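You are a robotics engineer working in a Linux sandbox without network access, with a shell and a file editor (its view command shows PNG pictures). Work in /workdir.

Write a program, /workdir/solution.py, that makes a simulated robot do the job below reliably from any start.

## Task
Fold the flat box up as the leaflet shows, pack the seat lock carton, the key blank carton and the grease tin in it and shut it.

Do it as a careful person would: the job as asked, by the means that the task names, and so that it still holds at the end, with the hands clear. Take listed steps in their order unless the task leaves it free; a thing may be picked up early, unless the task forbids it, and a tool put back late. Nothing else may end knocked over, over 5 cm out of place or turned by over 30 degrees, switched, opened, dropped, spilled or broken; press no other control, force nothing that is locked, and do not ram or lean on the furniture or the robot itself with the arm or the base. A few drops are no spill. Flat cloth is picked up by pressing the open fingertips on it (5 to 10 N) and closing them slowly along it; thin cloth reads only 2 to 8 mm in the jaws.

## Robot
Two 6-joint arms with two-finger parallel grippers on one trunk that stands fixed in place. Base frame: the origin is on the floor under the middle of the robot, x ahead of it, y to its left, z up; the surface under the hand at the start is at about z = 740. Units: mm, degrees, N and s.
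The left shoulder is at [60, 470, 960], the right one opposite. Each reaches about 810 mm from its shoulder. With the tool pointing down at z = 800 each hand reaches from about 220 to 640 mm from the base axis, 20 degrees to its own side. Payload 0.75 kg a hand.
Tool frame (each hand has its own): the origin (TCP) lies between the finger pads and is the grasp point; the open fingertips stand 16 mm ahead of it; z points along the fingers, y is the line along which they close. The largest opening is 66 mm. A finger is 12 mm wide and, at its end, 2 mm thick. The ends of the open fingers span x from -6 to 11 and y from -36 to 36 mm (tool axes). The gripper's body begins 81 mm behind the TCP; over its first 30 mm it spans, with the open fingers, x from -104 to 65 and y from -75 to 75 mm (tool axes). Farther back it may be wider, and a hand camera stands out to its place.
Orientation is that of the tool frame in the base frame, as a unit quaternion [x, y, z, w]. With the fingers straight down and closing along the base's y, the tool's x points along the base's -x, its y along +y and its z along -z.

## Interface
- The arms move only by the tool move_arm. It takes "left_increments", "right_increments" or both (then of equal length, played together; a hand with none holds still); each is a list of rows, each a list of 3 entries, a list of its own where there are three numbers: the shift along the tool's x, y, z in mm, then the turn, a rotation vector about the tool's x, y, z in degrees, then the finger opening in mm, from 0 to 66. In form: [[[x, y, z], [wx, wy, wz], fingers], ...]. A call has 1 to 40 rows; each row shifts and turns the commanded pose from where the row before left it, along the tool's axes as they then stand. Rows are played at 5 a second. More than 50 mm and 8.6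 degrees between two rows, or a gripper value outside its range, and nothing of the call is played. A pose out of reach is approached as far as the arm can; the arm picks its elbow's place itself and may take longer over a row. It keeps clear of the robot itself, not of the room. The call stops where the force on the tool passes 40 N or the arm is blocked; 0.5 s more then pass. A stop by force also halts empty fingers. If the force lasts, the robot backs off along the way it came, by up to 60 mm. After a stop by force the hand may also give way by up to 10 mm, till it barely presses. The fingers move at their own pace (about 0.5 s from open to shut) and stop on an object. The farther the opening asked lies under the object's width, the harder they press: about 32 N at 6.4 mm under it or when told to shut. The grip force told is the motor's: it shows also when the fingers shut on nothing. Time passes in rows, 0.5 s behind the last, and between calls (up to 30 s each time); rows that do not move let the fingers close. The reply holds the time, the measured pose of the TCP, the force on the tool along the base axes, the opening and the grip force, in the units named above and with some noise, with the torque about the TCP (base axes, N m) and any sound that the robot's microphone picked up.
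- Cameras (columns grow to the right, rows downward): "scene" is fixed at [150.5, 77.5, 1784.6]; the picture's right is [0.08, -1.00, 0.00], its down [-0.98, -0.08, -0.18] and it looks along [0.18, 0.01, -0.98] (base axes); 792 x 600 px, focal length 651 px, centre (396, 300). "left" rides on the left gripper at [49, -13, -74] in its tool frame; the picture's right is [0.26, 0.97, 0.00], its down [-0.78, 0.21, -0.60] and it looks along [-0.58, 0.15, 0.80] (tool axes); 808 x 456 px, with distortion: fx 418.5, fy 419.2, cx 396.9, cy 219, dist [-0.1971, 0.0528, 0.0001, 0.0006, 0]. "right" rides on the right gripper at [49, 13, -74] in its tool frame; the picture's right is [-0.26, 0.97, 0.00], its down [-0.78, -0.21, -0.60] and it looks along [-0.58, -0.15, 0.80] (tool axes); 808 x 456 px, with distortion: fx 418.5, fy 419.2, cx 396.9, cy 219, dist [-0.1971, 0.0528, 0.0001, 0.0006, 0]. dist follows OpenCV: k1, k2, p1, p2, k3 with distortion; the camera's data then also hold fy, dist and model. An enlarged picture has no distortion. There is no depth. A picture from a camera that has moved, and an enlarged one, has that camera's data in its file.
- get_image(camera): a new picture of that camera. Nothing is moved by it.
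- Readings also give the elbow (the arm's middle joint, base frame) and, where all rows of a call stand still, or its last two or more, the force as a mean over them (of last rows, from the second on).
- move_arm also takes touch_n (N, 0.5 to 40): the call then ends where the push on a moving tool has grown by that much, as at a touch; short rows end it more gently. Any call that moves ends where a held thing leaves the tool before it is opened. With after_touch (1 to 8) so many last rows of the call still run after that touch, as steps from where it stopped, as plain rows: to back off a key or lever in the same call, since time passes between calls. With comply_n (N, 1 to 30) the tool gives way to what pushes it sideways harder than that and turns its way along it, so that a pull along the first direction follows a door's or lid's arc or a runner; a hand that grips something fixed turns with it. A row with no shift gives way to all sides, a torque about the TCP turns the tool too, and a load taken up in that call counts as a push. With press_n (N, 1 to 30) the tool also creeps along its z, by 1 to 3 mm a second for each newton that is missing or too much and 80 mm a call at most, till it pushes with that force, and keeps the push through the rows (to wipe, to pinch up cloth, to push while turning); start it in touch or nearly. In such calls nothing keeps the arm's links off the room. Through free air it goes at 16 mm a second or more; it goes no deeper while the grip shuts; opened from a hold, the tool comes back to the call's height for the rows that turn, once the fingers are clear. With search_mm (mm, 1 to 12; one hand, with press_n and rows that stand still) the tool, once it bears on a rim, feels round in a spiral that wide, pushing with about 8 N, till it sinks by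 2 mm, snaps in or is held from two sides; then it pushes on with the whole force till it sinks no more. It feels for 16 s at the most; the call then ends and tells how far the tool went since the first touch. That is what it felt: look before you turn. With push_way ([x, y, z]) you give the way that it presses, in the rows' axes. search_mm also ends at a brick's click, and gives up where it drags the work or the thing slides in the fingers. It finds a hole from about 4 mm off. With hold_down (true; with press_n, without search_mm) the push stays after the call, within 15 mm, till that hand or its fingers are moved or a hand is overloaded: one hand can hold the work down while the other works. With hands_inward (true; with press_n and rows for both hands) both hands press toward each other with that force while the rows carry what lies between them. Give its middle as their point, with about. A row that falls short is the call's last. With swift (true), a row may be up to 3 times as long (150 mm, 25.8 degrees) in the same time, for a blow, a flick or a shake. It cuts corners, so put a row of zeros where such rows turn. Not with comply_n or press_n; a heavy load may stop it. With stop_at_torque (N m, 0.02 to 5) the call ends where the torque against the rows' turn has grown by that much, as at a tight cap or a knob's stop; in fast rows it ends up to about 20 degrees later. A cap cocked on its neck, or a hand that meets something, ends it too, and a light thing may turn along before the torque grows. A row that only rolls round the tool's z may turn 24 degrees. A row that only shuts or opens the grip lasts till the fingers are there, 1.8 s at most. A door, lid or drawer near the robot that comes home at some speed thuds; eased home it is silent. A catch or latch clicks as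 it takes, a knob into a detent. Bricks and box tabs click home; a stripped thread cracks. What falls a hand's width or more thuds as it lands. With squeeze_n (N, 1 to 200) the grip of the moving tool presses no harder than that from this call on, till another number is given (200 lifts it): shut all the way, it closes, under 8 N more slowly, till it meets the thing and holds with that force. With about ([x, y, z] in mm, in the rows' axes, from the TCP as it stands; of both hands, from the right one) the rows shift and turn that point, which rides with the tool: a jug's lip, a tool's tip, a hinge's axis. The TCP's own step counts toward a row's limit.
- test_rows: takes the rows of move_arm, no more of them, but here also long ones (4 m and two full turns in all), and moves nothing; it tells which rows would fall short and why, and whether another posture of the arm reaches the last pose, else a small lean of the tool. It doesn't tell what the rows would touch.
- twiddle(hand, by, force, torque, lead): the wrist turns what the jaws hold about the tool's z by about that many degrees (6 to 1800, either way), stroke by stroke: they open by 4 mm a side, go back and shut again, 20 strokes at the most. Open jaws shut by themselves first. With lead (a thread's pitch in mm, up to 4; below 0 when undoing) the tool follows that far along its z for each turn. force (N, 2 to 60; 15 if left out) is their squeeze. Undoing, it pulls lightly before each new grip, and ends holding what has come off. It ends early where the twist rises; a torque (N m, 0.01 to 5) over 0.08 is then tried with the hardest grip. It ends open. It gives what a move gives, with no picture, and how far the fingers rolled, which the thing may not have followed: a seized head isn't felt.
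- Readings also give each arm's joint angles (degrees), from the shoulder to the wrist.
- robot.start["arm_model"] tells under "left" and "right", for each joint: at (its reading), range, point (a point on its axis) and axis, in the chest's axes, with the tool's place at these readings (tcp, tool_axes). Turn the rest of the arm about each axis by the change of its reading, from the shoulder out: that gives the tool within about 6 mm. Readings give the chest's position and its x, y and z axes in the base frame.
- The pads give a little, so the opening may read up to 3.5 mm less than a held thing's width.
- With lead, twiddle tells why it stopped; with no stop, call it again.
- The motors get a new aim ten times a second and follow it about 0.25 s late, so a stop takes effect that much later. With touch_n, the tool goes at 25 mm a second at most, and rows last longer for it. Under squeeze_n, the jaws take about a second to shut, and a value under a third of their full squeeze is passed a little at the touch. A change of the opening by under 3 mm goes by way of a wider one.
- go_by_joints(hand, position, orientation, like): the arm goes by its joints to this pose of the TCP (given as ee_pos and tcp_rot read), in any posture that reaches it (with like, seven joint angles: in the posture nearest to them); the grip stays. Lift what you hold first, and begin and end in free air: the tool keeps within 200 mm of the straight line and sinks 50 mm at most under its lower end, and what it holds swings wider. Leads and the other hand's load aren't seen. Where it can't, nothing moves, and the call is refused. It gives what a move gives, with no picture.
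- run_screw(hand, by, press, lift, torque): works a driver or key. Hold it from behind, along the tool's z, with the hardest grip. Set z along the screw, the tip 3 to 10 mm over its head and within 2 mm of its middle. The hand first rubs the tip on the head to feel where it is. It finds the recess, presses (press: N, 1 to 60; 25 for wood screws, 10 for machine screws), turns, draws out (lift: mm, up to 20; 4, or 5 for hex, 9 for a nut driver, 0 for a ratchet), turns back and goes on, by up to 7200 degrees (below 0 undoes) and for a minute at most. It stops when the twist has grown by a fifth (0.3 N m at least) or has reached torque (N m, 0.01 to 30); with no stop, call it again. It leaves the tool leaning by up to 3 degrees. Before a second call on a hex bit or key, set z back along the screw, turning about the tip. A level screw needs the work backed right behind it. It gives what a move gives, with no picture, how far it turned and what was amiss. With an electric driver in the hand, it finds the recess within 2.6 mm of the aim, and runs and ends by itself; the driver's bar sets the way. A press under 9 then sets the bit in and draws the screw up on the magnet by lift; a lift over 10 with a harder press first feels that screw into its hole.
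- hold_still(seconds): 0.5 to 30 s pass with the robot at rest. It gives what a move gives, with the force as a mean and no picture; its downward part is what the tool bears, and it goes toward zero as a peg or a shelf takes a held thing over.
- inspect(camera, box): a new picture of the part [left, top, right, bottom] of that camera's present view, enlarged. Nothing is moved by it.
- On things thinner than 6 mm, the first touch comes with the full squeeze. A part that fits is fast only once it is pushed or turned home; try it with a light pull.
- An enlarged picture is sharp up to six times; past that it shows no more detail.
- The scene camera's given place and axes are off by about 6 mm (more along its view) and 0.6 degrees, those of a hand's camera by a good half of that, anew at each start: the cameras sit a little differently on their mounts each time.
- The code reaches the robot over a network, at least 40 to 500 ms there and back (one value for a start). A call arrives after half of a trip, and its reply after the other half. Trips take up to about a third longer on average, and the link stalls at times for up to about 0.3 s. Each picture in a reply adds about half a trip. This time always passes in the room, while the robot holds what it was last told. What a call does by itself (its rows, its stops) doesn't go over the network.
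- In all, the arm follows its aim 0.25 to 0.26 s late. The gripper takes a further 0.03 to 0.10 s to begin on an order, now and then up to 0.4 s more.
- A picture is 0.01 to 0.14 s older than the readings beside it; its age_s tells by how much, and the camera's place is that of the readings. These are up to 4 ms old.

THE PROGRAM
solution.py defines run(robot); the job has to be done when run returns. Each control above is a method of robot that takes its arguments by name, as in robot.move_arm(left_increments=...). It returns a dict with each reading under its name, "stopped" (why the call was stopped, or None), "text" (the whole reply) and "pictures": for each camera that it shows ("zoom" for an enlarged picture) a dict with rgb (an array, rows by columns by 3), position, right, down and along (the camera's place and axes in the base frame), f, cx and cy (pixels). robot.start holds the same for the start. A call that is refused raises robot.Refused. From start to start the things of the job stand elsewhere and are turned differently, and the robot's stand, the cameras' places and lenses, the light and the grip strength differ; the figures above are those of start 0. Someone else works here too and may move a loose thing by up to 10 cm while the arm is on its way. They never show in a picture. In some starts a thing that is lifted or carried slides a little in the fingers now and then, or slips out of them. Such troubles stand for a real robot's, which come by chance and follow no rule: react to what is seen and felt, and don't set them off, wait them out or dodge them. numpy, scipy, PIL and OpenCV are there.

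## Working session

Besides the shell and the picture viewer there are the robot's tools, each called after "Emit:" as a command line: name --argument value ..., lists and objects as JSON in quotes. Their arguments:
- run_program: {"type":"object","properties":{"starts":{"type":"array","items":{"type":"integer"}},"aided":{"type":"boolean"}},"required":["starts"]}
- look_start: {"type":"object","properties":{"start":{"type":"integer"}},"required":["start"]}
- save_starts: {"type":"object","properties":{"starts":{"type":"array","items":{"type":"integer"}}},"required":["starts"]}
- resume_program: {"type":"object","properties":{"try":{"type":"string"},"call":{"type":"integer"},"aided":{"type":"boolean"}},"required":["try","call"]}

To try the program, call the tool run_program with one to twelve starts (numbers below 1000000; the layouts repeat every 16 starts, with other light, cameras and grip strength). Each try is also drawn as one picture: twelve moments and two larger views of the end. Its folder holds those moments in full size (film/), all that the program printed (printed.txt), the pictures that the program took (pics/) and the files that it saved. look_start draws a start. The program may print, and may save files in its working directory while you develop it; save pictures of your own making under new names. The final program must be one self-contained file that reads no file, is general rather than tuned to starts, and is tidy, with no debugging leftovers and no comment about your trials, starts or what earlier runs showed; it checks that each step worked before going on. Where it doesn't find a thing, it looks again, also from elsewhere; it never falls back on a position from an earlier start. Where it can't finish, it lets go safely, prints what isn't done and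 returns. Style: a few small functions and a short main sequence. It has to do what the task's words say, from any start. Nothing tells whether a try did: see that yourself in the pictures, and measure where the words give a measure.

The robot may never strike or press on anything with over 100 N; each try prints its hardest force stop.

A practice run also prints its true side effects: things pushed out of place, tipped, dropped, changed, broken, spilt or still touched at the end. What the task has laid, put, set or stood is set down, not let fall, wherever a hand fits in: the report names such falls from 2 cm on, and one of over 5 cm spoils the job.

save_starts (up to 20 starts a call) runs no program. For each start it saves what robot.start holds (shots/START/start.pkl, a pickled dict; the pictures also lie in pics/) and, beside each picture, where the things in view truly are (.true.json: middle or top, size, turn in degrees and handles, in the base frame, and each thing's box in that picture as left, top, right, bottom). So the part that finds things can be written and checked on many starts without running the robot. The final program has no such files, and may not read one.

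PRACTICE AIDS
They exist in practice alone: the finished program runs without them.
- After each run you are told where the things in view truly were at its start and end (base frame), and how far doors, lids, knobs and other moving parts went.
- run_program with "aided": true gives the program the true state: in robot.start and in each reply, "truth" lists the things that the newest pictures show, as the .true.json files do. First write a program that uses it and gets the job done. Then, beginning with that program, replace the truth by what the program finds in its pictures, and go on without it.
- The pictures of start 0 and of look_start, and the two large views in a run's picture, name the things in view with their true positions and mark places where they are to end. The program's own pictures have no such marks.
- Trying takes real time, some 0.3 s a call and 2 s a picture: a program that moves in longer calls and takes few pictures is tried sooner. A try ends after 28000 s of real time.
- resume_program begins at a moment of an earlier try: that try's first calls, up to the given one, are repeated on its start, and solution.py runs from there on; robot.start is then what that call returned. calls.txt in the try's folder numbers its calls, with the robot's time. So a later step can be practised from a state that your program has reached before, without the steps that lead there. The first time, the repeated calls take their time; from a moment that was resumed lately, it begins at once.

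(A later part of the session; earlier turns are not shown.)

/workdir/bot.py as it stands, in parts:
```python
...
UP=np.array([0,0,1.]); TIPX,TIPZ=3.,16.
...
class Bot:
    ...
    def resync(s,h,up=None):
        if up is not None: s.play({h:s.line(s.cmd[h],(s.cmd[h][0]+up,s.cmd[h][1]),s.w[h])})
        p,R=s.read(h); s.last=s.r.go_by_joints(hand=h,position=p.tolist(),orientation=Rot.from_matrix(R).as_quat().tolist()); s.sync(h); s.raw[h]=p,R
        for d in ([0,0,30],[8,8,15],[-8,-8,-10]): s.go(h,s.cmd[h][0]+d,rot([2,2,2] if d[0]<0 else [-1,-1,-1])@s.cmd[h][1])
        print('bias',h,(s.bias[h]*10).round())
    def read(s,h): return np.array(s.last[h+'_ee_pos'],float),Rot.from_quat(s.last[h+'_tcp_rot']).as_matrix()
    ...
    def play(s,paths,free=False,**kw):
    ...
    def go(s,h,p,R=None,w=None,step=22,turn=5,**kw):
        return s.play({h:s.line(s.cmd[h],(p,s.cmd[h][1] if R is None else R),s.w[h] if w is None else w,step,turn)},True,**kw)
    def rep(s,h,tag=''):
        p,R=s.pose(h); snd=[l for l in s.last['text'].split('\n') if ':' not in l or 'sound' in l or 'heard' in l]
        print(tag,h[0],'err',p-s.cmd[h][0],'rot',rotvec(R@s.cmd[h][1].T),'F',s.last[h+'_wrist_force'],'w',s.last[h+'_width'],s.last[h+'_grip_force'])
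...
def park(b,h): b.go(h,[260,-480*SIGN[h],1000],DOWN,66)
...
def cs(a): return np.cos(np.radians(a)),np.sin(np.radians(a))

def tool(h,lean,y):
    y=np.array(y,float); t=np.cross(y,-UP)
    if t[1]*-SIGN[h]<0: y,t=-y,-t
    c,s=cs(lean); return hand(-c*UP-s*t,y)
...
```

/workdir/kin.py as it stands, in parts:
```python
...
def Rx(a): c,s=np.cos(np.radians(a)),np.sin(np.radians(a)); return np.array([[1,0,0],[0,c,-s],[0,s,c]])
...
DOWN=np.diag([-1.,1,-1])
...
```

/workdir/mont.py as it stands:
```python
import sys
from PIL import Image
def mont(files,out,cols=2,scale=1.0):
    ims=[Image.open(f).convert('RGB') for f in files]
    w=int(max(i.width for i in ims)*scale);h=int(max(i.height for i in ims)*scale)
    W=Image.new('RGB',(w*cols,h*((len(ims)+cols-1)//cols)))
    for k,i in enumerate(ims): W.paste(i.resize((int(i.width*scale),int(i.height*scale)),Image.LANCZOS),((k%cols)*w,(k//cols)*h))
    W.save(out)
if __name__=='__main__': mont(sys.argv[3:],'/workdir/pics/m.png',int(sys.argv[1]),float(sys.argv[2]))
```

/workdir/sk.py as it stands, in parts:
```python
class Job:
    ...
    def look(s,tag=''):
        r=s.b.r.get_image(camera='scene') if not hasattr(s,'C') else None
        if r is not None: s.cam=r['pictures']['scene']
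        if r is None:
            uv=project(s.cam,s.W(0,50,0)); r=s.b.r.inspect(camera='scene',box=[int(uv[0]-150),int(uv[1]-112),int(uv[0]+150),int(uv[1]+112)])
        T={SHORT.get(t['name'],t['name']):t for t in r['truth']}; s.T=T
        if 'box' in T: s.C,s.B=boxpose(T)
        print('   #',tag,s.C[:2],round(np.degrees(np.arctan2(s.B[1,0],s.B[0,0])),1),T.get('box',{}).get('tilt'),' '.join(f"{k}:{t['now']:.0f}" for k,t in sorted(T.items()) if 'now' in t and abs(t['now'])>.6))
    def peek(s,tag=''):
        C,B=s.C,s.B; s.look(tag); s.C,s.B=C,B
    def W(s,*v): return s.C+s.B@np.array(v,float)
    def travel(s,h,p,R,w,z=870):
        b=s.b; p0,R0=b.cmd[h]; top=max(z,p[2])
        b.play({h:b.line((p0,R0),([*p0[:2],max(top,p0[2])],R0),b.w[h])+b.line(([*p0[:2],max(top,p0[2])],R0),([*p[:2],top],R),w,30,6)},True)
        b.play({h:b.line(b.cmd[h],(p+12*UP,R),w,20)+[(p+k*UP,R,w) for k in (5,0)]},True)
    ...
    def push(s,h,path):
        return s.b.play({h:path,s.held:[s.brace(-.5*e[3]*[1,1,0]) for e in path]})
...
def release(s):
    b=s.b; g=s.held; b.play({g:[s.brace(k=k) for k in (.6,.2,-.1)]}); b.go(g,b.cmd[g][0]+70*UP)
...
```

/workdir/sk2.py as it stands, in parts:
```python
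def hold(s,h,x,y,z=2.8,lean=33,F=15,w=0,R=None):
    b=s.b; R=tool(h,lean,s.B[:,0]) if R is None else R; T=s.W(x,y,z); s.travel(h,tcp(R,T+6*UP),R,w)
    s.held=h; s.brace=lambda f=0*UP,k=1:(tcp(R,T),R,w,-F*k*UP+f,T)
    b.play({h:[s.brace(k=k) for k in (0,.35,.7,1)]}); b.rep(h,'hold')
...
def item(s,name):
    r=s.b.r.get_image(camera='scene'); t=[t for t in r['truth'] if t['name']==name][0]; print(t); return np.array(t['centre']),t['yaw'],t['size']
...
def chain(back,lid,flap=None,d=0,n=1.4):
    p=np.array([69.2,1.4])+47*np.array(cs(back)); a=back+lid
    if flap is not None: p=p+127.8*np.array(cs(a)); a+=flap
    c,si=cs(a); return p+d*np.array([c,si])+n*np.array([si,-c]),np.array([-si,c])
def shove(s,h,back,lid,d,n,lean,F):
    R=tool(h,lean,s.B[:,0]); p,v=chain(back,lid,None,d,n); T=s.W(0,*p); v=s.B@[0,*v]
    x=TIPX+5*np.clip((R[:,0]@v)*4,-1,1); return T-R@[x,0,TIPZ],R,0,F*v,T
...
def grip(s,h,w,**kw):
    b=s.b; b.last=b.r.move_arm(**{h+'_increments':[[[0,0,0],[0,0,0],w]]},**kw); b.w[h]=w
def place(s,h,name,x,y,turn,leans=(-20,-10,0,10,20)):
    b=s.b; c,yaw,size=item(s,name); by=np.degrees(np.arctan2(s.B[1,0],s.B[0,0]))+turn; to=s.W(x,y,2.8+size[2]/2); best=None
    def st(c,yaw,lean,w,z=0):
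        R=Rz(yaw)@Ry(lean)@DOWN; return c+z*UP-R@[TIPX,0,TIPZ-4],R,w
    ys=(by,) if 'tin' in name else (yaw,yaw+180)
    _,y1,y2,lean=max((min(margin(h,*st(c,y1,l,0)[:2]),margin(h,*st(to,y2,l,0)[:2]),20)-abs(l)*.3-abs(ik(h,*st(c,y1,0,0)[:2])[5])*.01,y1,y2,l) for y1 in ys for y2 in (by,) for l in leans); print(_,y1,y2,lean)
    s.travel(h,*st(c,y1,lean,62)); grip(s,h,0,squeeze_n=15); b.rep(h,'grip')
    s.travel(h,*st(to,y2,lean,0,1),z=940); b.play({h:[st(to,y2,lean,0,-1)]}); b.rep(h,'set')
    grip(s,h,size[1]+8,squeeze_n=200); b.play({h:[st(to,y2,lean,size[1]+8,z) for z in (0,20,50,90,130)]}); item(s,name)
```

```bash
cd /workdir && cut -c1-200 runs/050_start0/printed.txt | head -28
```

```text
   # start [393.7 -98.2] 2.3 0 bear+:90 bear-:90 side+:89 side-:89 top:83 wing+:92 wing-:91
bias left [ 1.  6.  7. -3.  1.  4.]
bias right [ 0.  9.  3. -1. -3. -0.]
hold r err [0.2 0.6 0.4] rot [ 0.3 -0.1 -0. ] F [1.8, 0.7, 15.9] w 0.0 24.7
edge l err [ 1.8 -0.   0.8] rot [-0.1  0.4  0.7] F [-10.2, 19.1, 6.6] w 61.8 6.3
bite1 l err [ -5.9 -17.2   2.7] rot [-1.6 -0.3 -0.3] F [-1.8, 4.9, -6.5] w 59.9 0.0
   #  [393.6 -98.1] 2.2 0 bear+:90 bear-:90 flap:3 inner:96 side+:89 side-:89 top:83 wing+:92 wing-:91
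   #  [393.6 -98.1] 2.2 0 bear+:90 bear-:90 flap:3 inner:96 side+:89 side-:89 top:83 wing+:92 wing-:91
edge l err [1.3 0.2 1. ] rot [-0.1  0.2  0.9] F [-8.0, 15.4, 10.1] w 61.4 4.8
end l err [3.3 3.9 0.1] rot [-0.1 -0.2  0.5] F [-5.4, 9.2, 3.4] w 25.2 1.0
   #  [ 393.7 -102.1] 1.3 0 bear+:90 bear-:90 flap:89 inner:96 side+:89 side-:89 top:83 wing+:92 wing-:91
   # free [ 393.7 -102.1] 1.3 0 bear+:90 bear-:90 flap:44 inner:96 side+:89 side-:89 top:83 wing+:92 wing-:91
   #  [ 393.4 -101.1] 1.3 0 bear+:90 bear-:90 flap:44 inner:96 side+:89 side-:89 top:83 wing+:92 wing-:91
grip r err [ 0.  -2.2 -1. ] rot [ 0.2  0.1 -0.2] F [1.7, 1.9, 3.9] w 15.2 0.1
   #  [ 393.4 -101. ] 1.3 0 bear+:90 bear-:90 fear-:90 flap:44 front:89 inner:96 side+:89 side-:89 top:83 wing-:91
drag r err [-1.4  0.5 -0.4] rot [-0.1 -0.1  0.2] F [-8.0, -8.9, 2.1] w 8.9 17.4
   #  [393.4  -9. ] 0.6 1 back:-1 bear+:90 bear-:90 fear-:90 front:90 inner:97 side+:89 side-:89 top:84 wing-:91
   # dragged [393.7  -9. ] 0.5 0 bear+:90 bear-:90 fear-:90 front:89 inner:96 side+:89 side-:89 top:83 wing-:91
hold r err [-0.3 -1.5 -0.1] rot [-0.1 -0.2 -0.1] F [0.6, -1.3, 21.6] w 59.6 0.1
   #  [393.6  -8.5] 0.4 0 bear+:90 bear-:90 fear-:90 front:90 inner:96 side+:89 side-:89 top:83 wing-:91
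38 l err [3.9 4.1 0.9] rot [ 0.1 -0.2  0.8] F [0.4, 3.3, -5.7] w 0.0 24.1
   #  [393.6  -8.5] 0.4 0 bear+:90 fear-:90 flap:44 front:90 inner:96 lid:39 side+:89 side-:89 top:83 wing+:92 wing-:91
93 l err [-0.6 -0.1  0.8] rot [ 0.1  0.  -0.1] F [-7.0, 6.6, 1.7] w 0.0 24.5
   #  [393.8  -8.5] 0.6 0 bear-:90 fear-:90 flap:48 front:90 inner:96 lid:93 side+:89 side-:89 top:83 wing+:92 wing-:91
   # risen [393.8  -8.5] 0.6 0 bear+:90 fear-:90 flap:45 front:89 inner:96 lid:35 side+:89 side-:89 top:83 wing+:92 wing-:91
   #  [394.  -8.] 1.0 0 flap:45 lid:35 wing+:92 wing-:91
{'name': 'seat lock carton', 'centre': [328.0, -274.0, 751.0], 'size': [85.0, 42.0, 22.0], 'yaw': -96.0, 'tilt': 0, 'foot_top_z': [740.0, 762.0]}
5.842805533501412 84.0 0.9999999999999998 -20
```

```bash
cd /workdir && ls runs/050_start0/film; grep -n "" runs/050_start0/calls.txt | sed -n '295,325p' | tr '\n' ';'; ls runs/050_start0/pics/*.png | tr '\n' ' '
```

```text
00_351s.png
01_351s.png
02_369s.png
03_390s.png
04_412s.png
05_434s.png
06_453s.png
07_459s.png
08_477s.png
09_483s.png
10_503s.png
11_509s.png
295:295 392.4 s move_arm;296:296 394.3 s move_arm;297:297 395.4 s move_arm;298:298 395.5 s inspect;299:299 397.8 s move_arm;300:300 397.9 s inspect;301:301 399.4 s move_arm;302:302 399.5 s inspect;303:303 404.1 s move_arm;304:304 405.7 s move_arm;305:305 407.1 s move_arm;306:306 407.2 s inspect;307:307 411.5 s move_arm;308:308 413.5 s move_arm;309:309 415.6 s move_arm;310:310 415.6 s inspect;311:311 417.5 s move_arm;312:312 417.6 s inspect;313:313 419.7 s move_arm;314:314 419.8 s inspect;315:315 421.1 s move_arm;316:316 422.5 s move_arm;317:317 424.1 s move_arm;318:318 429.2 s move_arm;319:319 434.0 s move_arm;320:320 434.1 s inspect;321:321 434.3 s get_image;322:322 438.1 s move_arm;323:323 440.2 s move_arm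;324:324 442.0 s move_arm;325:325 447.0 s move_arm;runs/050_start0/pics/310_zoom.png runs/050_start0/pics/311_scene.png runs/050_start0/pics/328_zoom.png runs/050_start0/pics/330_zoom.png runs/050_start0/pics/333_zoom.png runs/050_start0/pics/336_zoom.png runs/050_start0/pics/342_zoom.png runs/050_start0/pics/346_zoom.png runs/050_start0/pics/348_zoom.png runs/050_start0/pics/350_zoom.png runs/050_start0/pics/354_zoom.png runs/050_start0/pics/359_zoom.png runs/050_start0/pics/361_zoom.png runs/050_start0/pics/363_zoom.png runs/050_start0/pics/370_zoom.png runs/050_start0/pics/371_scene.png runs/050_start0/pics/380_scene.png runs/050_start0/pics/382_scene.png runs/050_start0/pics/391_scene.png runs/050_start0/pics/393_scene.png runs/050_start0/pics/402_scene.png runs/050_start0/pics/404_zoom.png 
```

```bash
cd /workdir && p=runs/050_start0/pics; python3 mont.py 2 0.9 $p/359_zoom.png $p/361_zoom.png $p/370_zoom.png $p/404_zoom.png
```

```text
(no output)
```

View /workdir/pics/m.png

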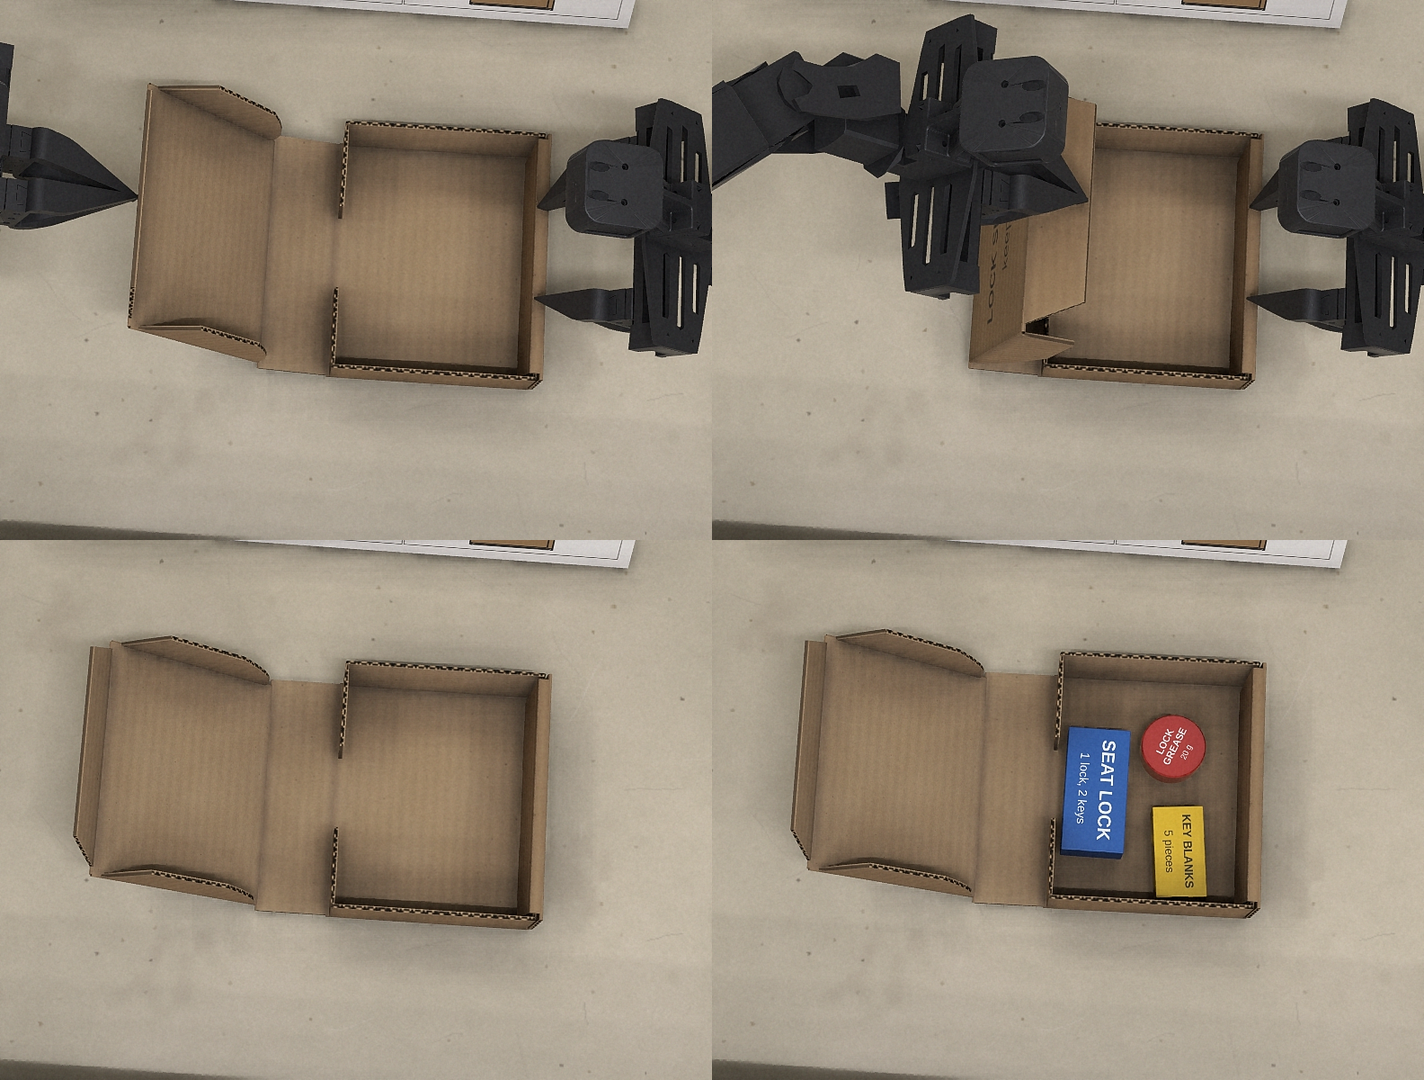

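```bash
cd /workdir
cat >> sk2.py <<'E'
def rise(s,h):
    b=s.b
    def st(back,fl,w,d=26,pull=0):
        p,v=chain(back,min(back*.3,5),fl,d,0); R=s.B@Rx(back+min(back*.3,5)+fl-90)@DOWN; T=s.W(0,*p); c,si=cs(back)
        return T-R@[TIPX,0,TIPZ-8],R,w,s.B@[0,pull*c-si*min(pull,1),pull*si+c*min(pull,1)],T
    s.travel(h,*st(0,46,22,62)[:3]); b.go(h,st(0,46,22)[0],step=12); grip(s,h,0); b.rep(h,'grip'); s.peek()
    s.push(h,[st(a,f,0,26,1.5) for a,f in ((3,46),(8,46),(14,46),(22,46),(30,46))]); b.rep(h,'30'); s.peek()
    s.push(h,[st(a,f,0,26,1.5) for a,f in ((38,46),(46,44),(54,40),(62,34),(70,28))]); b.rep(h,'70'); s.peek()
    s.push(h,[st(a,f,0,26,0) for a,f in ((62,36),(54,44),(46,52),(38,52),(32,50))]); grip(s,h,25); s.peek()
    b.go(h,st(32,50,25,75)[0]); s.look('risen')
def shut(s,h,g):
    b=s.b; P=lambda *a:shove(s,h,*a)
    s.travel(h,*P(22,0,175,8,65,0)[:3],z=960)
    s.push(h,[P(*a) for a in ((20,0,150,8,65,0),(20,0,115,8,65,0),(28,2,112,4,65,.3),(38,3,110,2,65,.5),(48,4,108,1.4,65,.7),(58,5,106,1.4,62,.8))]); b.rep(h,'58'); s.peek()
    s.push(h,[P(a,l,102,1.4,e,1) for a,l,e in ((68,6,59),(78,7,56),(86,8,53),(91,12,50),(91,22,48),(91,32,46))]); b.rep(h,'32'); s.peek()
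    s.push(h,[P(91,l,100,1.4,e,1) for l,e in ((42,44),(51,42),(60,40))]); b.rep(h,'60'); s.peek()
E
cat > e24.py <<'E'
def run(robot):
    j=Job(robot); b=j.b
    b.resync('left'); b.resync('right')
    hold(j,'right',0,15,F=11,R=j.B@Rx(19)@DOWN); j.look(); rise(j,'left'); release(j); park(b,'left'); park(b,'right'); j.look()
    place(j,'right','seat lock carton',0,36,0); park(b,'right')
    place(j,'right','key blank carton',-33,-20,0); park(b,'right')
    place(j,'left','grease tin',30,-17,90,(20,-20)); park(b,'left'); j.look('packed')
    hold(j,'right',0,-66,50,45,12,60); j.look(); shut(j,'left','right')
E
./mk sk.py sk2.py e24.py; python3 -c "import solution"
```

```text
(no output)
```

Emit:
resume_program --try "050_start0" --call 302 --aided true

```text
start 0: the program ran to its end; ended at 533 s after 78 calls; force stops 0; side effects: spares box roll is still touched; spares box lid is still touched; spares box flap is still touched; picture: runs/051_start0/film.png
truly, at the start (base frame, mm): flat box middle [374.0, 86.0, 741.0], turned 9.0 degrees; seat lock carton middle [328.0, -274.0, 751.0], turned -96.0 degrees; flat box inside top [374.0, 88.0, 743.0], turned 9.0 degrees; key blank carton middle [487.0, -122.0, 749.0], turned 166.0 degrees; grease tin middle [358.0, 450.0, 750.0], turned -23.0 degrees; flat box inner wall middle [397.0, -58.0, 741.0], turned to 0.0 degrees (shut 90.0, open 0.0); flat box wall top middle [393.0, -32.0, 741.0], turned to -0.0 degrees (shut 90.0, open 0.0); flat box left front ear middle [285.0, -24.0, 741.0], turned to -0.0 degrees (shut 90.0, open 0.0); flat box front wall middle [389.0, -5.0, 741.0], turned to -0.0 degrees (shut 90.0, open 0.0); flat box lid middle [345.0, 264.0, 741.0], turned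 to 0.0 degrees (shut 90.0, open 0.0); flat box back wall middle [359.0, 178.0, 741.0], turned to -0.0 degrees (shut 90.0, open 0.0); flat box left side middle [270.0, 70.0, 741.0], turned to -0.0 degrees (shut 90.0, open 0.0); flat box right front ear middle [493.0, 9.0, 741.0], turned to -0.0 degrees (shut 90.0, open 0.0); flat box right lid wing middle [438.0, 282.0, 741.0], turned to 0.0 degrees (shut 90.0, open 0.0); flat box left lid wing middle [251.0, 252.0, 741.0], turned to 0.0 degrees (shut 90.0, open 0.0); flat box right back ear middle [463.0, 194.0, 741.0], turned to 0.0 degrees (shut 90.0, open 0.0)
truly, at the end (base frame, mm): flat box middle [397.0, -8.0, 741.0], turned 0.0 degrees; seat lock carton middle [396.0, 27.0, 754.0], turned -179.0 degrees; flat box inside top [397.0, -7.0, 743.0], turned 0.0 degrees; key blank carton middle [350.0, -32.0, 752.0], turned -174.0 degrees; flat box wall top middle [397.0, -74.0, 789.0], turned to 83.4 degrees (shut 90.0, open 0.0); flat box lid flap middle [397.0, -70.0, 846.0], turned to 42.8 degrees (shut 90.0, open 0.0); flat box lid middle [397.0, 4.0, 820.0], turned to 60.3 degrees (shut 90.0, open 0.0); flat box front wall middle [397.0, -78.0, 765.0], turned to 89.4 degrees (shut 90.0, open 0.0); flat box inner wall middle [397.0, -71.0, 766.0], turned to 95.7 degrees (shut 90.0, open 0.0); flat box left front ear middle [345.0, -75.0, 766.0], turned to 89.6 degrees (shut 90.0, open 0.0); flat box right lid wing middle [474.0, -6.0, 806.0], turned to 91.5 degrees (shut 90.0, open 0.0); flat box left lid wing middle [320.0, -7.0, 806.0], turned to 90.9 degrees (shut 90.0, open 0.0); flat box left side middle [315.0, -9.0, 765.0], turned to 88.9 degrees (shut 90.0, open 0.0); flat box right side middle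 [479.0, -8.0, 765.0], turned to 88.9 degrees (shut 90.0, open 0.0); flat box back wall middle [397.0, 61.0, 765.0], turned to 90.5 degrees (shut 90.0, open 0.0); flat box right back ear middle [452.0, 58.0, 765.0], turned to 90.1 degrees (shut 90.0, open 0.0)
truly, parts that move: flat box inner wall turns from 90 (shut) to 0 (open) degrees: 0 at the start, 0 to 96.8 on the way, 95.7 at the end; flat box wall top turns from 90 (shut) to 0 (open) degrees: -0 at the start, -0 to 83.7 on the way, 83.4 at the end; flat box left front ear turns from 90 (shut) to 0 (open) degrees: -0 at the start, -0 to 90.3 on the way, 89.6 at the end; flat box front wall turns from 90 (shut) to 0 (open) degrees: -0 at the start, -0 to 90.1 on the way, 89.4 at the end; flat box lid turns from 90 (shut) to 0 (open) degrees: 0 at the start, -0.4 to 60.3 on the way, 60.3 at the end; flat box back wall turns from 90 (shut) to 0 (open) degrees: -0 at the start, -0.9 to 90.5 on the way, 90.5 at the end; flat box left side turns from 90 (shut) to 0 (open) degrees: -0 at the start, -0 to 88.9 on the way, 88.9 at the end; flat box right front ear turns from 90 (shut) to 0 (open) degrees: -0 at the start, -0 to -0 on the way, -0 at the end
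nt:89 inner:96 lid:1 side+:89 side-:89 top:83
   # risen [394.4  -7. ] 0.6 0 back:24 bear+:90 bear-:90 fear-:90 flap:44 front:89 inner:96 side+:89 side-:89 top:83
   #  [394.  -8.] 1.0 0 flap:44 wing+:92 wing-:91
{'name': 'seat lock carton', 'centre': [328.0, -274.0, 751.0], 'size': [85.0, 42.0, 22.0], 'yaw': -96.0, 'tilt': 0, 'foot_top_z': [740.0, 762.0]}
5.842805533501412 84.0 0.9999999999999998 -20
grip r err [-0.6 -0.1 -0.8] rot [-0.1  0.1 -0. ] F [-1.4, 0.0, 6.1] w 41.4 15.9
set r err [-0.9 -0.3  0.6] rot [-0.   0.  -0.1] F [-4.9, -8.1, 6.4] w 41.4 15.2
{'name': 'seat lock carton', 'centre': [394.0, 27.0, 754.0], 'size': [85.0, 42.0, 22.0], 'yaw': -179.0, 'tilt': 0, 'foot_top_z': [743.0, 765.0]}
{'name': 'key blank carton', 'centre': [450.0, -382.0, 749.0], 'size': [62.0, 34.0, 18.0], 'yaw': -154.0, 'tilt': 0, 'foot_top_z': [740.0, 758.0]}
19.042804655684904 26.0 0.9999999999999998 0
grip r err [-0.3  0.7 -1.3] rot [0.  0.3 0.1] F [1.8, 0.1, 5.4] w 33.3 15.1
set r err [-1.   0.2  0.2] rot [ 0.   0.1 -0.2] F [-0.9, 0.0, 2.9] w 33.3 15.5
{'name': 'key blank carton', 'centre': [360.0, -30.0, 752.0], 'size': [62.0, 34.0, 18.0], 'yaw': -179.0, 'tilt': 0, 'foot_top_z': [743.0, 761.0]}
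{'name': 'grease tin', 'centre': [358.0, 450.0, 750.0], 'size': [44.0, 44.0, 20.0], 'yaw': -23.0, 'tilt': 0, 'foot_top_z': [740.0, 760.0]}
6.957334251711534 91.0 91.0 20
grip l err [ 1.  -0.4 -0.2] rot [-0.1  0.   0.1] F [2.0, 0.6, 1.8] w 42.5 12.3
set l err [-0.4 -2.7  0.3] rot [-0.5  0.2 -0.3] F [-4.9, 6.3, 5.9] w 42.5 12.6
{'name': 'grease tin', 'centre': [427.0, -28.0, 753.0], 'size': [44.0, 44.0, 20.0], 'yaw': -24.0, 'tilt': 0, 'foot_top_z': [743.0, 763.0]}
   # packed [396.  -9.] 0.0 0 flap:44 wing+:92 wing-:91
hold r err [-0.7 -0.2  1. ] rot [ 0.1 -0.2  0.2] F [1.3, -1.2, 20.8] w 59.9 0.0
   #  [396.6  -8.4] 0.3 0 back:24 bear+:90 bear-:90 fear-:90 front:90 inner:96 side+:89 side-:89 top:83 wing-:91
58 l err [ 1.9  0.  -2.5] rot [-0.1  0.   0.1] F [-1.2, 0.9, -6.4] w 0.0 25.3
   #  [396.8  -8.2] 0.2 0 back:57 fear-:90 flap:44 front:90 inner:96 lid:6 side+:89 side-:89 top:83 wing+:92 wing-:91
32 l err [ 2.5  0.6 -2. ] rot [0.2 0.2 0.2] F [-8.4, 8.4, 2.9] w 0.0 25.2
   #  [397.2  -8.2] 0.2 0 back:90 fear-:90 flap:44 front:90 inner:96 lid:33 side+:89 side-:89 top:83 wing+:92 wing-:91
60 l err [4.5 3.3 0.1] rot [0.1 0.1 0.3] F [-10.6, 15.2, 5.8] w 0.0 25.1
   #  [397.2  -8.2] 0.2 0 back:90 fear-:90 flap:43 front:89 inner:96 lid:60 side+:89 side-:89 top:83 wing+:92 wing-:91
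```

```bash
cd /workdir && cut -c1-200 runs/051_start0/printed.txt | head -16
```

```text
   # start [393.7  -9. ] 0.5 0 bear+:90 bear-:90 fear-:90 front:89 inner:96 side+:89 side-:89 top:83 wing-:91
bias left [ 1.  6.  5. -2.  2.  1.]
bias right [-0.  8.  2. -0. -0. -1.]
hold r err [-3.2 -1.   0. ] rot [-0.3  0.5  0.2] F [-10.4, -11.2, 22.4] w 0.0 25.0
   #  [393.6  -8.4] 0.4 0 bear+:90 bear-:90 fear-:90 front:89 inner:96 side+:89 side-:89 top:83 wing-:91
grip l err [ 0.9 -0.8 -1. ] rot [ 0.2 -0.3  0. ] F [-3.5, 3.1, 5.3] w 1.9 32.2
   #  [393.8  -8.2] 0.5 0 bear+:90 bear-:90 fear-:90 flap:46 front:89 inner:96 side+:89 side-:89 top:83
30 l err [ 0.3 -0.  -0.1] rot [-0.2  0.2  0.3] F [-6.6, 3.8, -1.9] w 1.9 31.9
   #  [394.2  -7.4] 1.0 0 back:26 bear+:90 bear-:90 fear-:90 flap:43 front:89 inner:96 lid:12 side+:89 side-:89 top:83
70 l err [ 0.6  1.7 -1.2] rot [-0.1  0.2  0. ] F [-11.1, 14.1, -5.3] w 1.9 31.7
   #  [394.4  -7. ] 0.6 0 back:67 bear+:90 bear-:90 fear-:90 flap:27 front:89 inner:96 lid:10 side+:89 side-:89 top:83
   #  [394.4  -7. ] 0.6 0 back:32 bear+:90 bear-:90 fear-:90 flap:46 front:89 inner:96 lid:1 side+:89 side-:89 top:83
   # risen [394.4  -7. ] 0.6 0 back:24 bear+:90 bear-:90 fear-:90 flap:44 front:89 inner:96 side+:89 side-:89 top:83
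   #  [394.  -8.] 1.0 0 flap:44 wing+:92 wing-:91
{'name': 'seat lock carton', 'centre': [328.0, -274.0, 751.0], 'size': [85.0, 42.0, 22.0], 'yaw': -96.0, 'tilt': 0, 'foot_top_z': [740.0, 762.0]}
5.842805533501412 84.0 0.9999999999999998 -20
```

```bash
cd /workdir
cat >> sk2.py <<'E'
def tuck(s,h,g):
    b=s.b; R=s.B@Rx(42)@DOWN; d=25
    def st(lid,fl,n=1.4,k=1):
        p,v=chain(90,lid,fl,d,n); T=s.W(0,*p); Fn=k*.12*np.clip((fl-44)/48,0,1)/d*1000; Ft=k*(120-Fn*(d+128*cs(fl)[0]))/(128*cs(fl)[1])
        return T-R@[TIPX,0,TIPZ-1],R,0,s.B@[0,*(Fn*v+Ft*np.array([v[1],-v[0]]))],T
    b.go(h,b.cmd[h][0]+s.B@[0,-45,25]); b.go(h,st(60,43,22,0)[0]+s.B@[0,-35,0],R,0); b.go(h,st(60,43,12,0)[0]); b.rep(h,'over'); s.peek()
    b.play({h:[st(60,43,5,0),st(60,46,1.4,.3),st(61,54,1.4,.6),st(62,62),st(63,70)]}); b.rep(h,'70'); s.peek()
    Rg=tool(g,45,s.B[:,0]); back=lambda y,z,F=0*UP:(s.W(0,y,z)-Rg@[-2,0,TIPZ],Rg,50,F,s.W(0,y,z))
    b.go(g,b.cmd[g][0]+s.B@[0,25,20]); s.peek('left off'); b.go(g,back(95,85)[0],Rg,50); b.go(g,back(80,40)[0]); b.go(g,back(72,36)[0]); b.rep(g,'back'); s.peek()
    def both(seq):
        P=[st(*a) for a in seq]; b.play({h:P,g:[back(70.6,36,-.6*e[3]*[1,1,0]) for e in P]}); b.rep(h,str(seq[-1])); b.rep(g); s.peek()
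    both(((64,80),(65,90),(66,100),(68,110)))
    both(((71,112),(74,110),(77,106)))
    both(((77,102,1.4,.5),(77,100,1.4,0),(77,100,8,0),(77,100,20,0)))
    b.go(h,b.cmd[h][0]+60*UP); s.peek('let go')
    top=lambda lid,n,F:(s.W(0,*chain(90,lid,None,112,n)[0])-R@[TIPX,0,TIPZ-1],R,0,-F*UP,s.W(0,*chain(90,lid,None,112,n)[0]))
    b.go(h,top(70,10,0)[0]); b.play({h:[top(*a) for a in ((74,2,1),(78,1.4,2),(82,1.4,3),(86,1.4,4),(90,1.4,5),(90,1.4,8))]}); b.rep(h,'press'); s.peek()
    b.play({h:[top(*a) for a in ((90,1.4,3),(90,1.4,0),(90,10,0),(90,40,0))]}); s.peek('off')
    b.go(g,b.cmd[g][0]+s.B@[0,30,40]); s.look('shut'); b.r.hold_still(seconds=20); s.look('later')
E
cat > e25.py <<'E'
def run(robot):
    j=Job(robot); b=j.b; b.w={'left':0,'right':60}
    b.resync('right',[0,-20,25]); 
    tuck(j,'right','left'); park(b,'left'); park(b,'right'); j.look('end')
E
python3 - <<'E'
s=open('/workdir/e25.py').read().replace("b.resync('right',[0,-20,25]); ","b.go('right',b.cmd['right'][0]+[0,-30,25]); b.resync('right'); b.go('right',b.cmd['right'][0]+[0,30,-30])")
open('/workdir/e25.py','w').write(s)
E
./mk sk.py sk2.py e25.py; python3 -c "import solution"; tail -1 runs/051_start0/calls.txt
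```

```text
380 533.3 s inspect
```

Emit:
resume_program --try "051_start0" --call 380 --aided true

```text
start 0: the program ran to its end; ended at 596 s after 39 calls; force stops 0; side effects: none; picture: runs/052_start0/film.png
truly, at the start (base frame, mm): flat box middle [374.0, 86.0, 741.0], turned 9.0 degrees; seat lock carton middle [328.0, -274.0, 751.0], turned -96.0 degrees; flat box inside top [374.0, 88.0, 743.0], turned 9.0 degrees; key blank carton middle [487.0, -122.0, 749.0], turned 166.0 degrees; grease tin middle [358.0, 450.0, 750.0], turned -23.0 degrees; flat box inner wall middle [397.0, -58.0, 741.0], turned to 0.0 degrees (shut 90.0, open 0.0); flat box wall top middle [393.0, -32.0, 741.0], turned to -0.0 degrees (shut 90.0, open 0.0); flat box left front ear middle [285.0, -24.0, 741.0], turned to -0.0 degrees (shut 90.0, open 0.0); flat box front wall middle [389.0, -5.0, 741.0], turned to -0.0 degrees (shut 90.0, open 0.0); flat box lid middle [345.0, 264.0, 741.0], turned to 0.0 degrees (shut 90.0, open 0.0); flat box back wall middle [359.0, 178.0, 741.0], turned to -0.0 degrees (shut 90.0, open 0.0); flat box left side middle [270.0, 70.0, 741.0], turned to -0.0 degrees (shut 90.0, open 0.0); flat box right front ear middle [493.0, 9.0, 741.0], turned to -0.0 degrees (shut 90.0, open 0.0); flat box right lid wing middle [438.0, 282.0, 741.0], turned to 0.0 degrees (shut 90.0, open 0.0); flat box left lid wing middle [251.0, 252.0, 741.0], turned to 0.0 degrees (shut 90.0, open 0.0); flat box right back ear middle [463.0, 194.0, 741.0], turned to 0.0 degrees (shut 90.0, open 0.0)
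truly, at the end (base frame, mm): flat box middle [395.0, -33.0, 741.0], turned 0.0 degrees; seat lock carton middle [395.0, 3.0, 754.0], turned -180.0 degrees; flat box inside top [395.0, -32.0, 743.0], turned 0.0 degrees; key blank carton middle [348.0, -56.0, 752.0], turned -174.0 degrees; grease tin middle [426.0, -52.0, 753.0], turned -25.0 degrees
truly, parts that move: flat box inner wall turns from 90 (shut) to 0 (open) degrees: 0 at the start, 0 to 95.8 on the way, 95.6 at the end; flat box wall top turns from 90 (shut) to 0 (open) degrees: -0 at the start, -0 to 83.4 on the way, 83.4 at the end; flat box left front ear turns from 90 (shut) to 0 (open) degrees: -0 at the start, -0 to 89.6 on the way, 89.6 at the end; flat box front wall turns from 90 (shut) to 0 (open) degrees: -0 at the start, -0 to 90.1 on the way, 89.4 at the end; flat box lid turns from 90 (shut) to 0 (open) degrees: 0 at the start, -0.1 to 75.3 on the way, 41.9 at the end; flat box back wall turns from 90 (shut) to 0 (open) degrees: -0 at the start, -0.1 to 90.5 on the way, 50.7 at the end; flat box left side turns from 90 (shut) to 0 (open) degrees: -0 at the start, -0 to 88.9 on the way, 88.8 at the end; flat box right front ear turns from 90 (shut) to 0 (open) degrees: -0 at the start, -0 to -0 on the way, -0 at the end
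   # start [397.2  -8.2] 0.2 0 back:90 fear-:90 flap:43 front:89 inner:96 lid:60 side+:89 side-:89 top:83 wing+:92 wing-:91
bias right [-1.  7.  9. -1. -2. -3.]
over r err [-1.4  0.7  0.8] rot [-0.  -0.1 -0.1] F [-5.8, -5.1, 3.0] w 0.0 24.7
   #  [397.2 -10. ] 0.0 0 back:90 fear-:90 flap:41 front:89 inner:96 lid:62 side+:89 side-:89 top:83 wing+:92 wing-:91
70 r err [ 0.7  0.5 -0.3] rot [ 0.1  0.  -0.3] F [-4.2, -4.7, 4.6] w 0.0 25.1
   #  [396.8  -9. ] -0.0 0 back:85 fear-:90 flap:52 front:89 inner:96 lid:73 side+:89 side-:89 top:83 wing+:92 wing-:91
   # left off [396.9  -9. ] 0.0 0 back:85 bear+:89 fear-:90 flap:52 front:89 inner:96 lid:73 side+:89 top:83 wing+:92 wing-:91
back l err [ 1.7  2.2 -1.1] rot [0.1 0.1 0.2] F [-6.6, 7.2, 4.2] w 50.0 0.0
   #  [397.  -9.] 0.0 0 back:85 bear+:89 bear-:89 fear-:90 flap:53 front:89 inner:96 lid:73 top:83 wing+:91 wing-:91
(68, 110) r err [ 2.8 -0.9 -0.5] rot [ 0.1  0.  -0.2] F [-6.5, -11.2, 5.8] w 0.0 24.7
 l err [ 3.1  2.5 -2.2] rot [ 0.3 -0.2  0.7] F [-8.3, 10.8, 4.8] w 50.0 0.0
   #  [398.   -9.4] 0.9 0 back:85 bear+:89 bear-:89 fear-:90 flap:107 front:89 inner:96 lid:74 top:83 wing+:91 wing-:90
(77, 106) r err [-6.9  9.3  1. ] rot [0.5 0.1 0.6] F [2.2, 0.7, 3.9] w 0.0 24.7
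 l err [-4.4 -6.3 -0.2] rot [ 0.  -0.2 -0.3] F [-5.9, 4.8, 3.9] w 50.0 0.0
   #  [395.4 -33.2] -0.3 0 back:63 bear+:89 bear-:89 fear-:90 front:89 inner:96 lid:43 side+:89 side-:89 top:83 wing-:90
(77, 100, 20, 0) r err [ 0.4  0.1 -1.1] rot [-0.   0.2 -0.4] F [9.4, 5.8, -7.9] w 0.0 25.1
 l err [-1.2 -3.6 -0.1] rot [-0.2 -0.3 -0. ] F [-2.9, 2.0, 2.4] w 50.0 0.0
   #  [395.4 -33.4] -0.4 0 back:60 bear+:89 bear-:89 fear-:90 front:89 inner:96 lid:43 side+:89 top:83 wing+:91 wing-:90
   # let go [395.3 -33.4] -0.3 0 back:60 bear+:89 bear-:89 fear-:90 flap:55 front:89 inner:96 lid:43 top:83 wing+:91 wing-:90
press r err [ -4.4  -5.3 -13.4] rot [-1.2  0.7  0.1] F [-0.4, 1.2, 3.0] w 0.0 24.4
   #  [395.4 -33.4] -0.3 0 back:60 bear+:89 bear-:89 fear-:90 front:89 inner:96 lid:43 side+:89 side-:89 top:83 wing+:91
   # off [395.3 -33.7] -0.3 0 back:60 bear+:89 bear-:89 fear-:90 flap:55 front:89 inner:96 lid:43 top:83 wing+:91 wing-:90
   # shut [395.3 -33.4] -0.3 0 back:51 bear+:89 bear-:89 fear-:90 flap:55 front:89 inner:96 lid:42 top:83 wing+:91 wing-:90
   # later [395.3 -33.4] -0.3 0 back:51 bear+:89 bear-:89 fear-:90 flap:55 front:89 inner:96 lid:42 top:83 wing+:91 wing-:90
   # end [395. -33.] 0.0 0
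```

```bash
cd /workdir && cut -c1-200 runs/052_start0/printed.txt | head -12
```

```text
   # start [397.2  -8.2] 0.2 0 back:90 fear-:90 flap:43 front:89 inner:96 lid:60 side+:89 side-:89 top:83 wing+:92 wing-:91
bias right [-1.  7.  9. -1. -2. -3.]
over r err [-1.4  0.7  0.8] rot [-0.  -0.1 -0.1] F [-5.8, -5.1, 3.0] w 0.0 24.7
   #  [397.2 -10. ] 0.0 0 back:90 fear-:90 flap:41 front:89 inner:96 lid:62 side+:89 side-:89 top:83 wing+:92 wing-:91
70 r err [ 0.7  0.5 -0.3] rot [ 0.1  0.  -0.3] F [-4.2, -4.7, 4.6] w 0.0 25.1
   #  [396.8  -9. ] -0.0 0 back:85 fear-:90 flap:52 front:89 inner:96 lid:73 side+:89 side-:89 top:83 wing+:92 wing-:91
   # left off [396.9  -9. ] 0.0 0 back:85 bear+:89 fear-:90 flap:52 front:89 inner:96 lid:73 side+:89 top:83 wing+:92 wing-:91
back l err [ 1.7  2.2 -1.1] rot [0.1 0.1 0.2] F [-6.6, 7.2, 4.2] w 50.0 0.0
   #  [397.  -9.] 0.0 0 back:85 bear+:89 bear-:89 fear-:90 flap:53 front:89 inner:96 lid:73 top:83 wing+:91 wing-:91
(68, 110) r err [ 2.8 -0.9 -0.5] rot [ 0.1  0.  -0.2] F [-6.5, -11.2, 5.8] w 0.0 24.7
 l err [ 3.1  2.5 -2.2] rot [ 0.3 -0.2  0.7] F [-8.3, 10.8, 4.8] w 50.0 0.0
   #  [398.   -9.4] 0.9 0 back:85 bear+:89 bear-:89 fear-:90 flap:107 front:89 inner:96 lid:74 top:83 wing+:91 wing-:90
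```

```bash
cd /workdir
python3 - <<'E'
s=open('sk2.py').read()
a=s.index('def tuck')
s=s[:a]+'''def tuck(s,h,g):
    b=s.b; d=24; w=30
    def st(lid,fl,n=1.4,k=1,lean=40,down=0,back=87):
        R=s.B@Rx(lean)@DOWN; p,v=chain(back,lid,fl,d,n); T=s.W(0,*p); Fn=k*.12*np.clip((fl-44)/48,0,1)/d*1000; Ft=k*(120-Fn*(d+128*cs(fl)[0]))/(128*cs(fl)[1])
        return T-R@[TIPX,-w/2,TIPZ-1],R,w,s.B@[0,*(Fn*v+Ft*np.array([v[1],-v[0]]))]-down*UP,T
    b.go(h,b.cmd[h][0]+s.B@[0,-45,25]); b.go(h,st(63,43,22,0)[0]+s.B@[0,-35,0],st(63,43)[1],w); b.go(h,st(63,43,12,0)[0]); b.rep(h,'over'); s.peek()
    b.play({h:[st(63,43,5,0),st(63,46,1.4,.3),st(64,54,1.4,.6),st(65,62),st(66,70)]}); b.rep(h,'70'); s.peek()
    Rg=tool(g,45,s.B[:,0]); back=lambda y,z,F=0*UP:(s.W(0,y,z)-Rg@[-2,0,TIPZ],Rg,50,F,s.W(0,y,z))
    b.go(g,b.cmd[g][0]+s.B@[0,25,20]); b.go(g,back(95,85)[0],Rg,50); b.go(g,back(82,40)[0]); b.go(g,back(73,36)[0]); b.rep(g,'back'); s.peek()
    def both(P):
        b.play({h:P,g:[back(72,36,-.7*e[3]*[1,1,0]) for e in P]}); b.rep(h); b.rep(g); s.peek()
    both([st(*a) for a in ((67,80),(68,90),(69,98),(71,104))])
    both([st(*a) for a in ((74,104,1.4,1,39,.5),(77,102,1.4,1,38,1),(80,99,1.4,1,37,1))])
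    def top(lid,lean,F,Fy=0,n=1.4,w=w):
        R=s.B@Rx(lean)@DOWN; T=s.W(0,*chain(87,lid,None,105,n)[0]); return T-R@[TIPX,w/2,TIPZ],R,w,s.B@[0,Fy,-F],T
    both([top(*a) for a in ((80,32,2.5,3),(80,24,2.5,1.5),(80,15,2.5,0),(80,6,2.5,0))])
    both([top(*a) for a in ((84,3,4),(88,0,5),(93,-1,6),(93,-1,9))])
    both([top(*a) for a in ((93,0,4),(93,0,0),(93,0,0,0,10),(93,0,0,0,40))])
    b.go(g,b.cmd[g][0]+s.B@[0,30,40]); s.look('shut'); b.last=b.r.hold_still(seconds=20); s.look('later')
'''
s=s.replace("grip(s,h,size[1]+8,squeeze_n=200); b.play","grip(s,h,size[1]+6); b.rep(h,'open'); s.peek(); b.play").replace("for z in (0,20,50,90,130)]}); item(s,name)","for z in (0,20,50,90,130)]},squeeze_n=200); item(s,name)")
open('sk2.py','w').write(s)
E
cat > e25.py <<'E'
def run(robot):
    j=Job(robot); b=j.b
    b.resync('left'); b.resync('right')
    place(j,'right','seat lock carton',0,36,0); park(b,'right')
    place(j,'right','key blank carton',36,-20,0); park(b,'right')
    place(j,'left','grease tin',-33,-17,90,(20,-20)); park(b,'left'); j.look('packed')
    hold(j,'right',0,-66,50,45,12,60); j.look(); shut(j,'left','right')
    tuck(j,'right','left'); park(b,'left'); park(b,'right'); j.look('end')
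E
./mk sk.py sk2.py e25.py; python3 -c "import solution"; grep -n get_image runs/051_start0/calls.txt | tail -7
```

```text
303:303 399.6 s get_image
335:335 438.8 s get_image
344:344 457.9 s get_image
346:346 463.7 s get_image
355:355 482.1 s get_image
357:357 487.4 s get_image
366:366 507.9 s get_image
```

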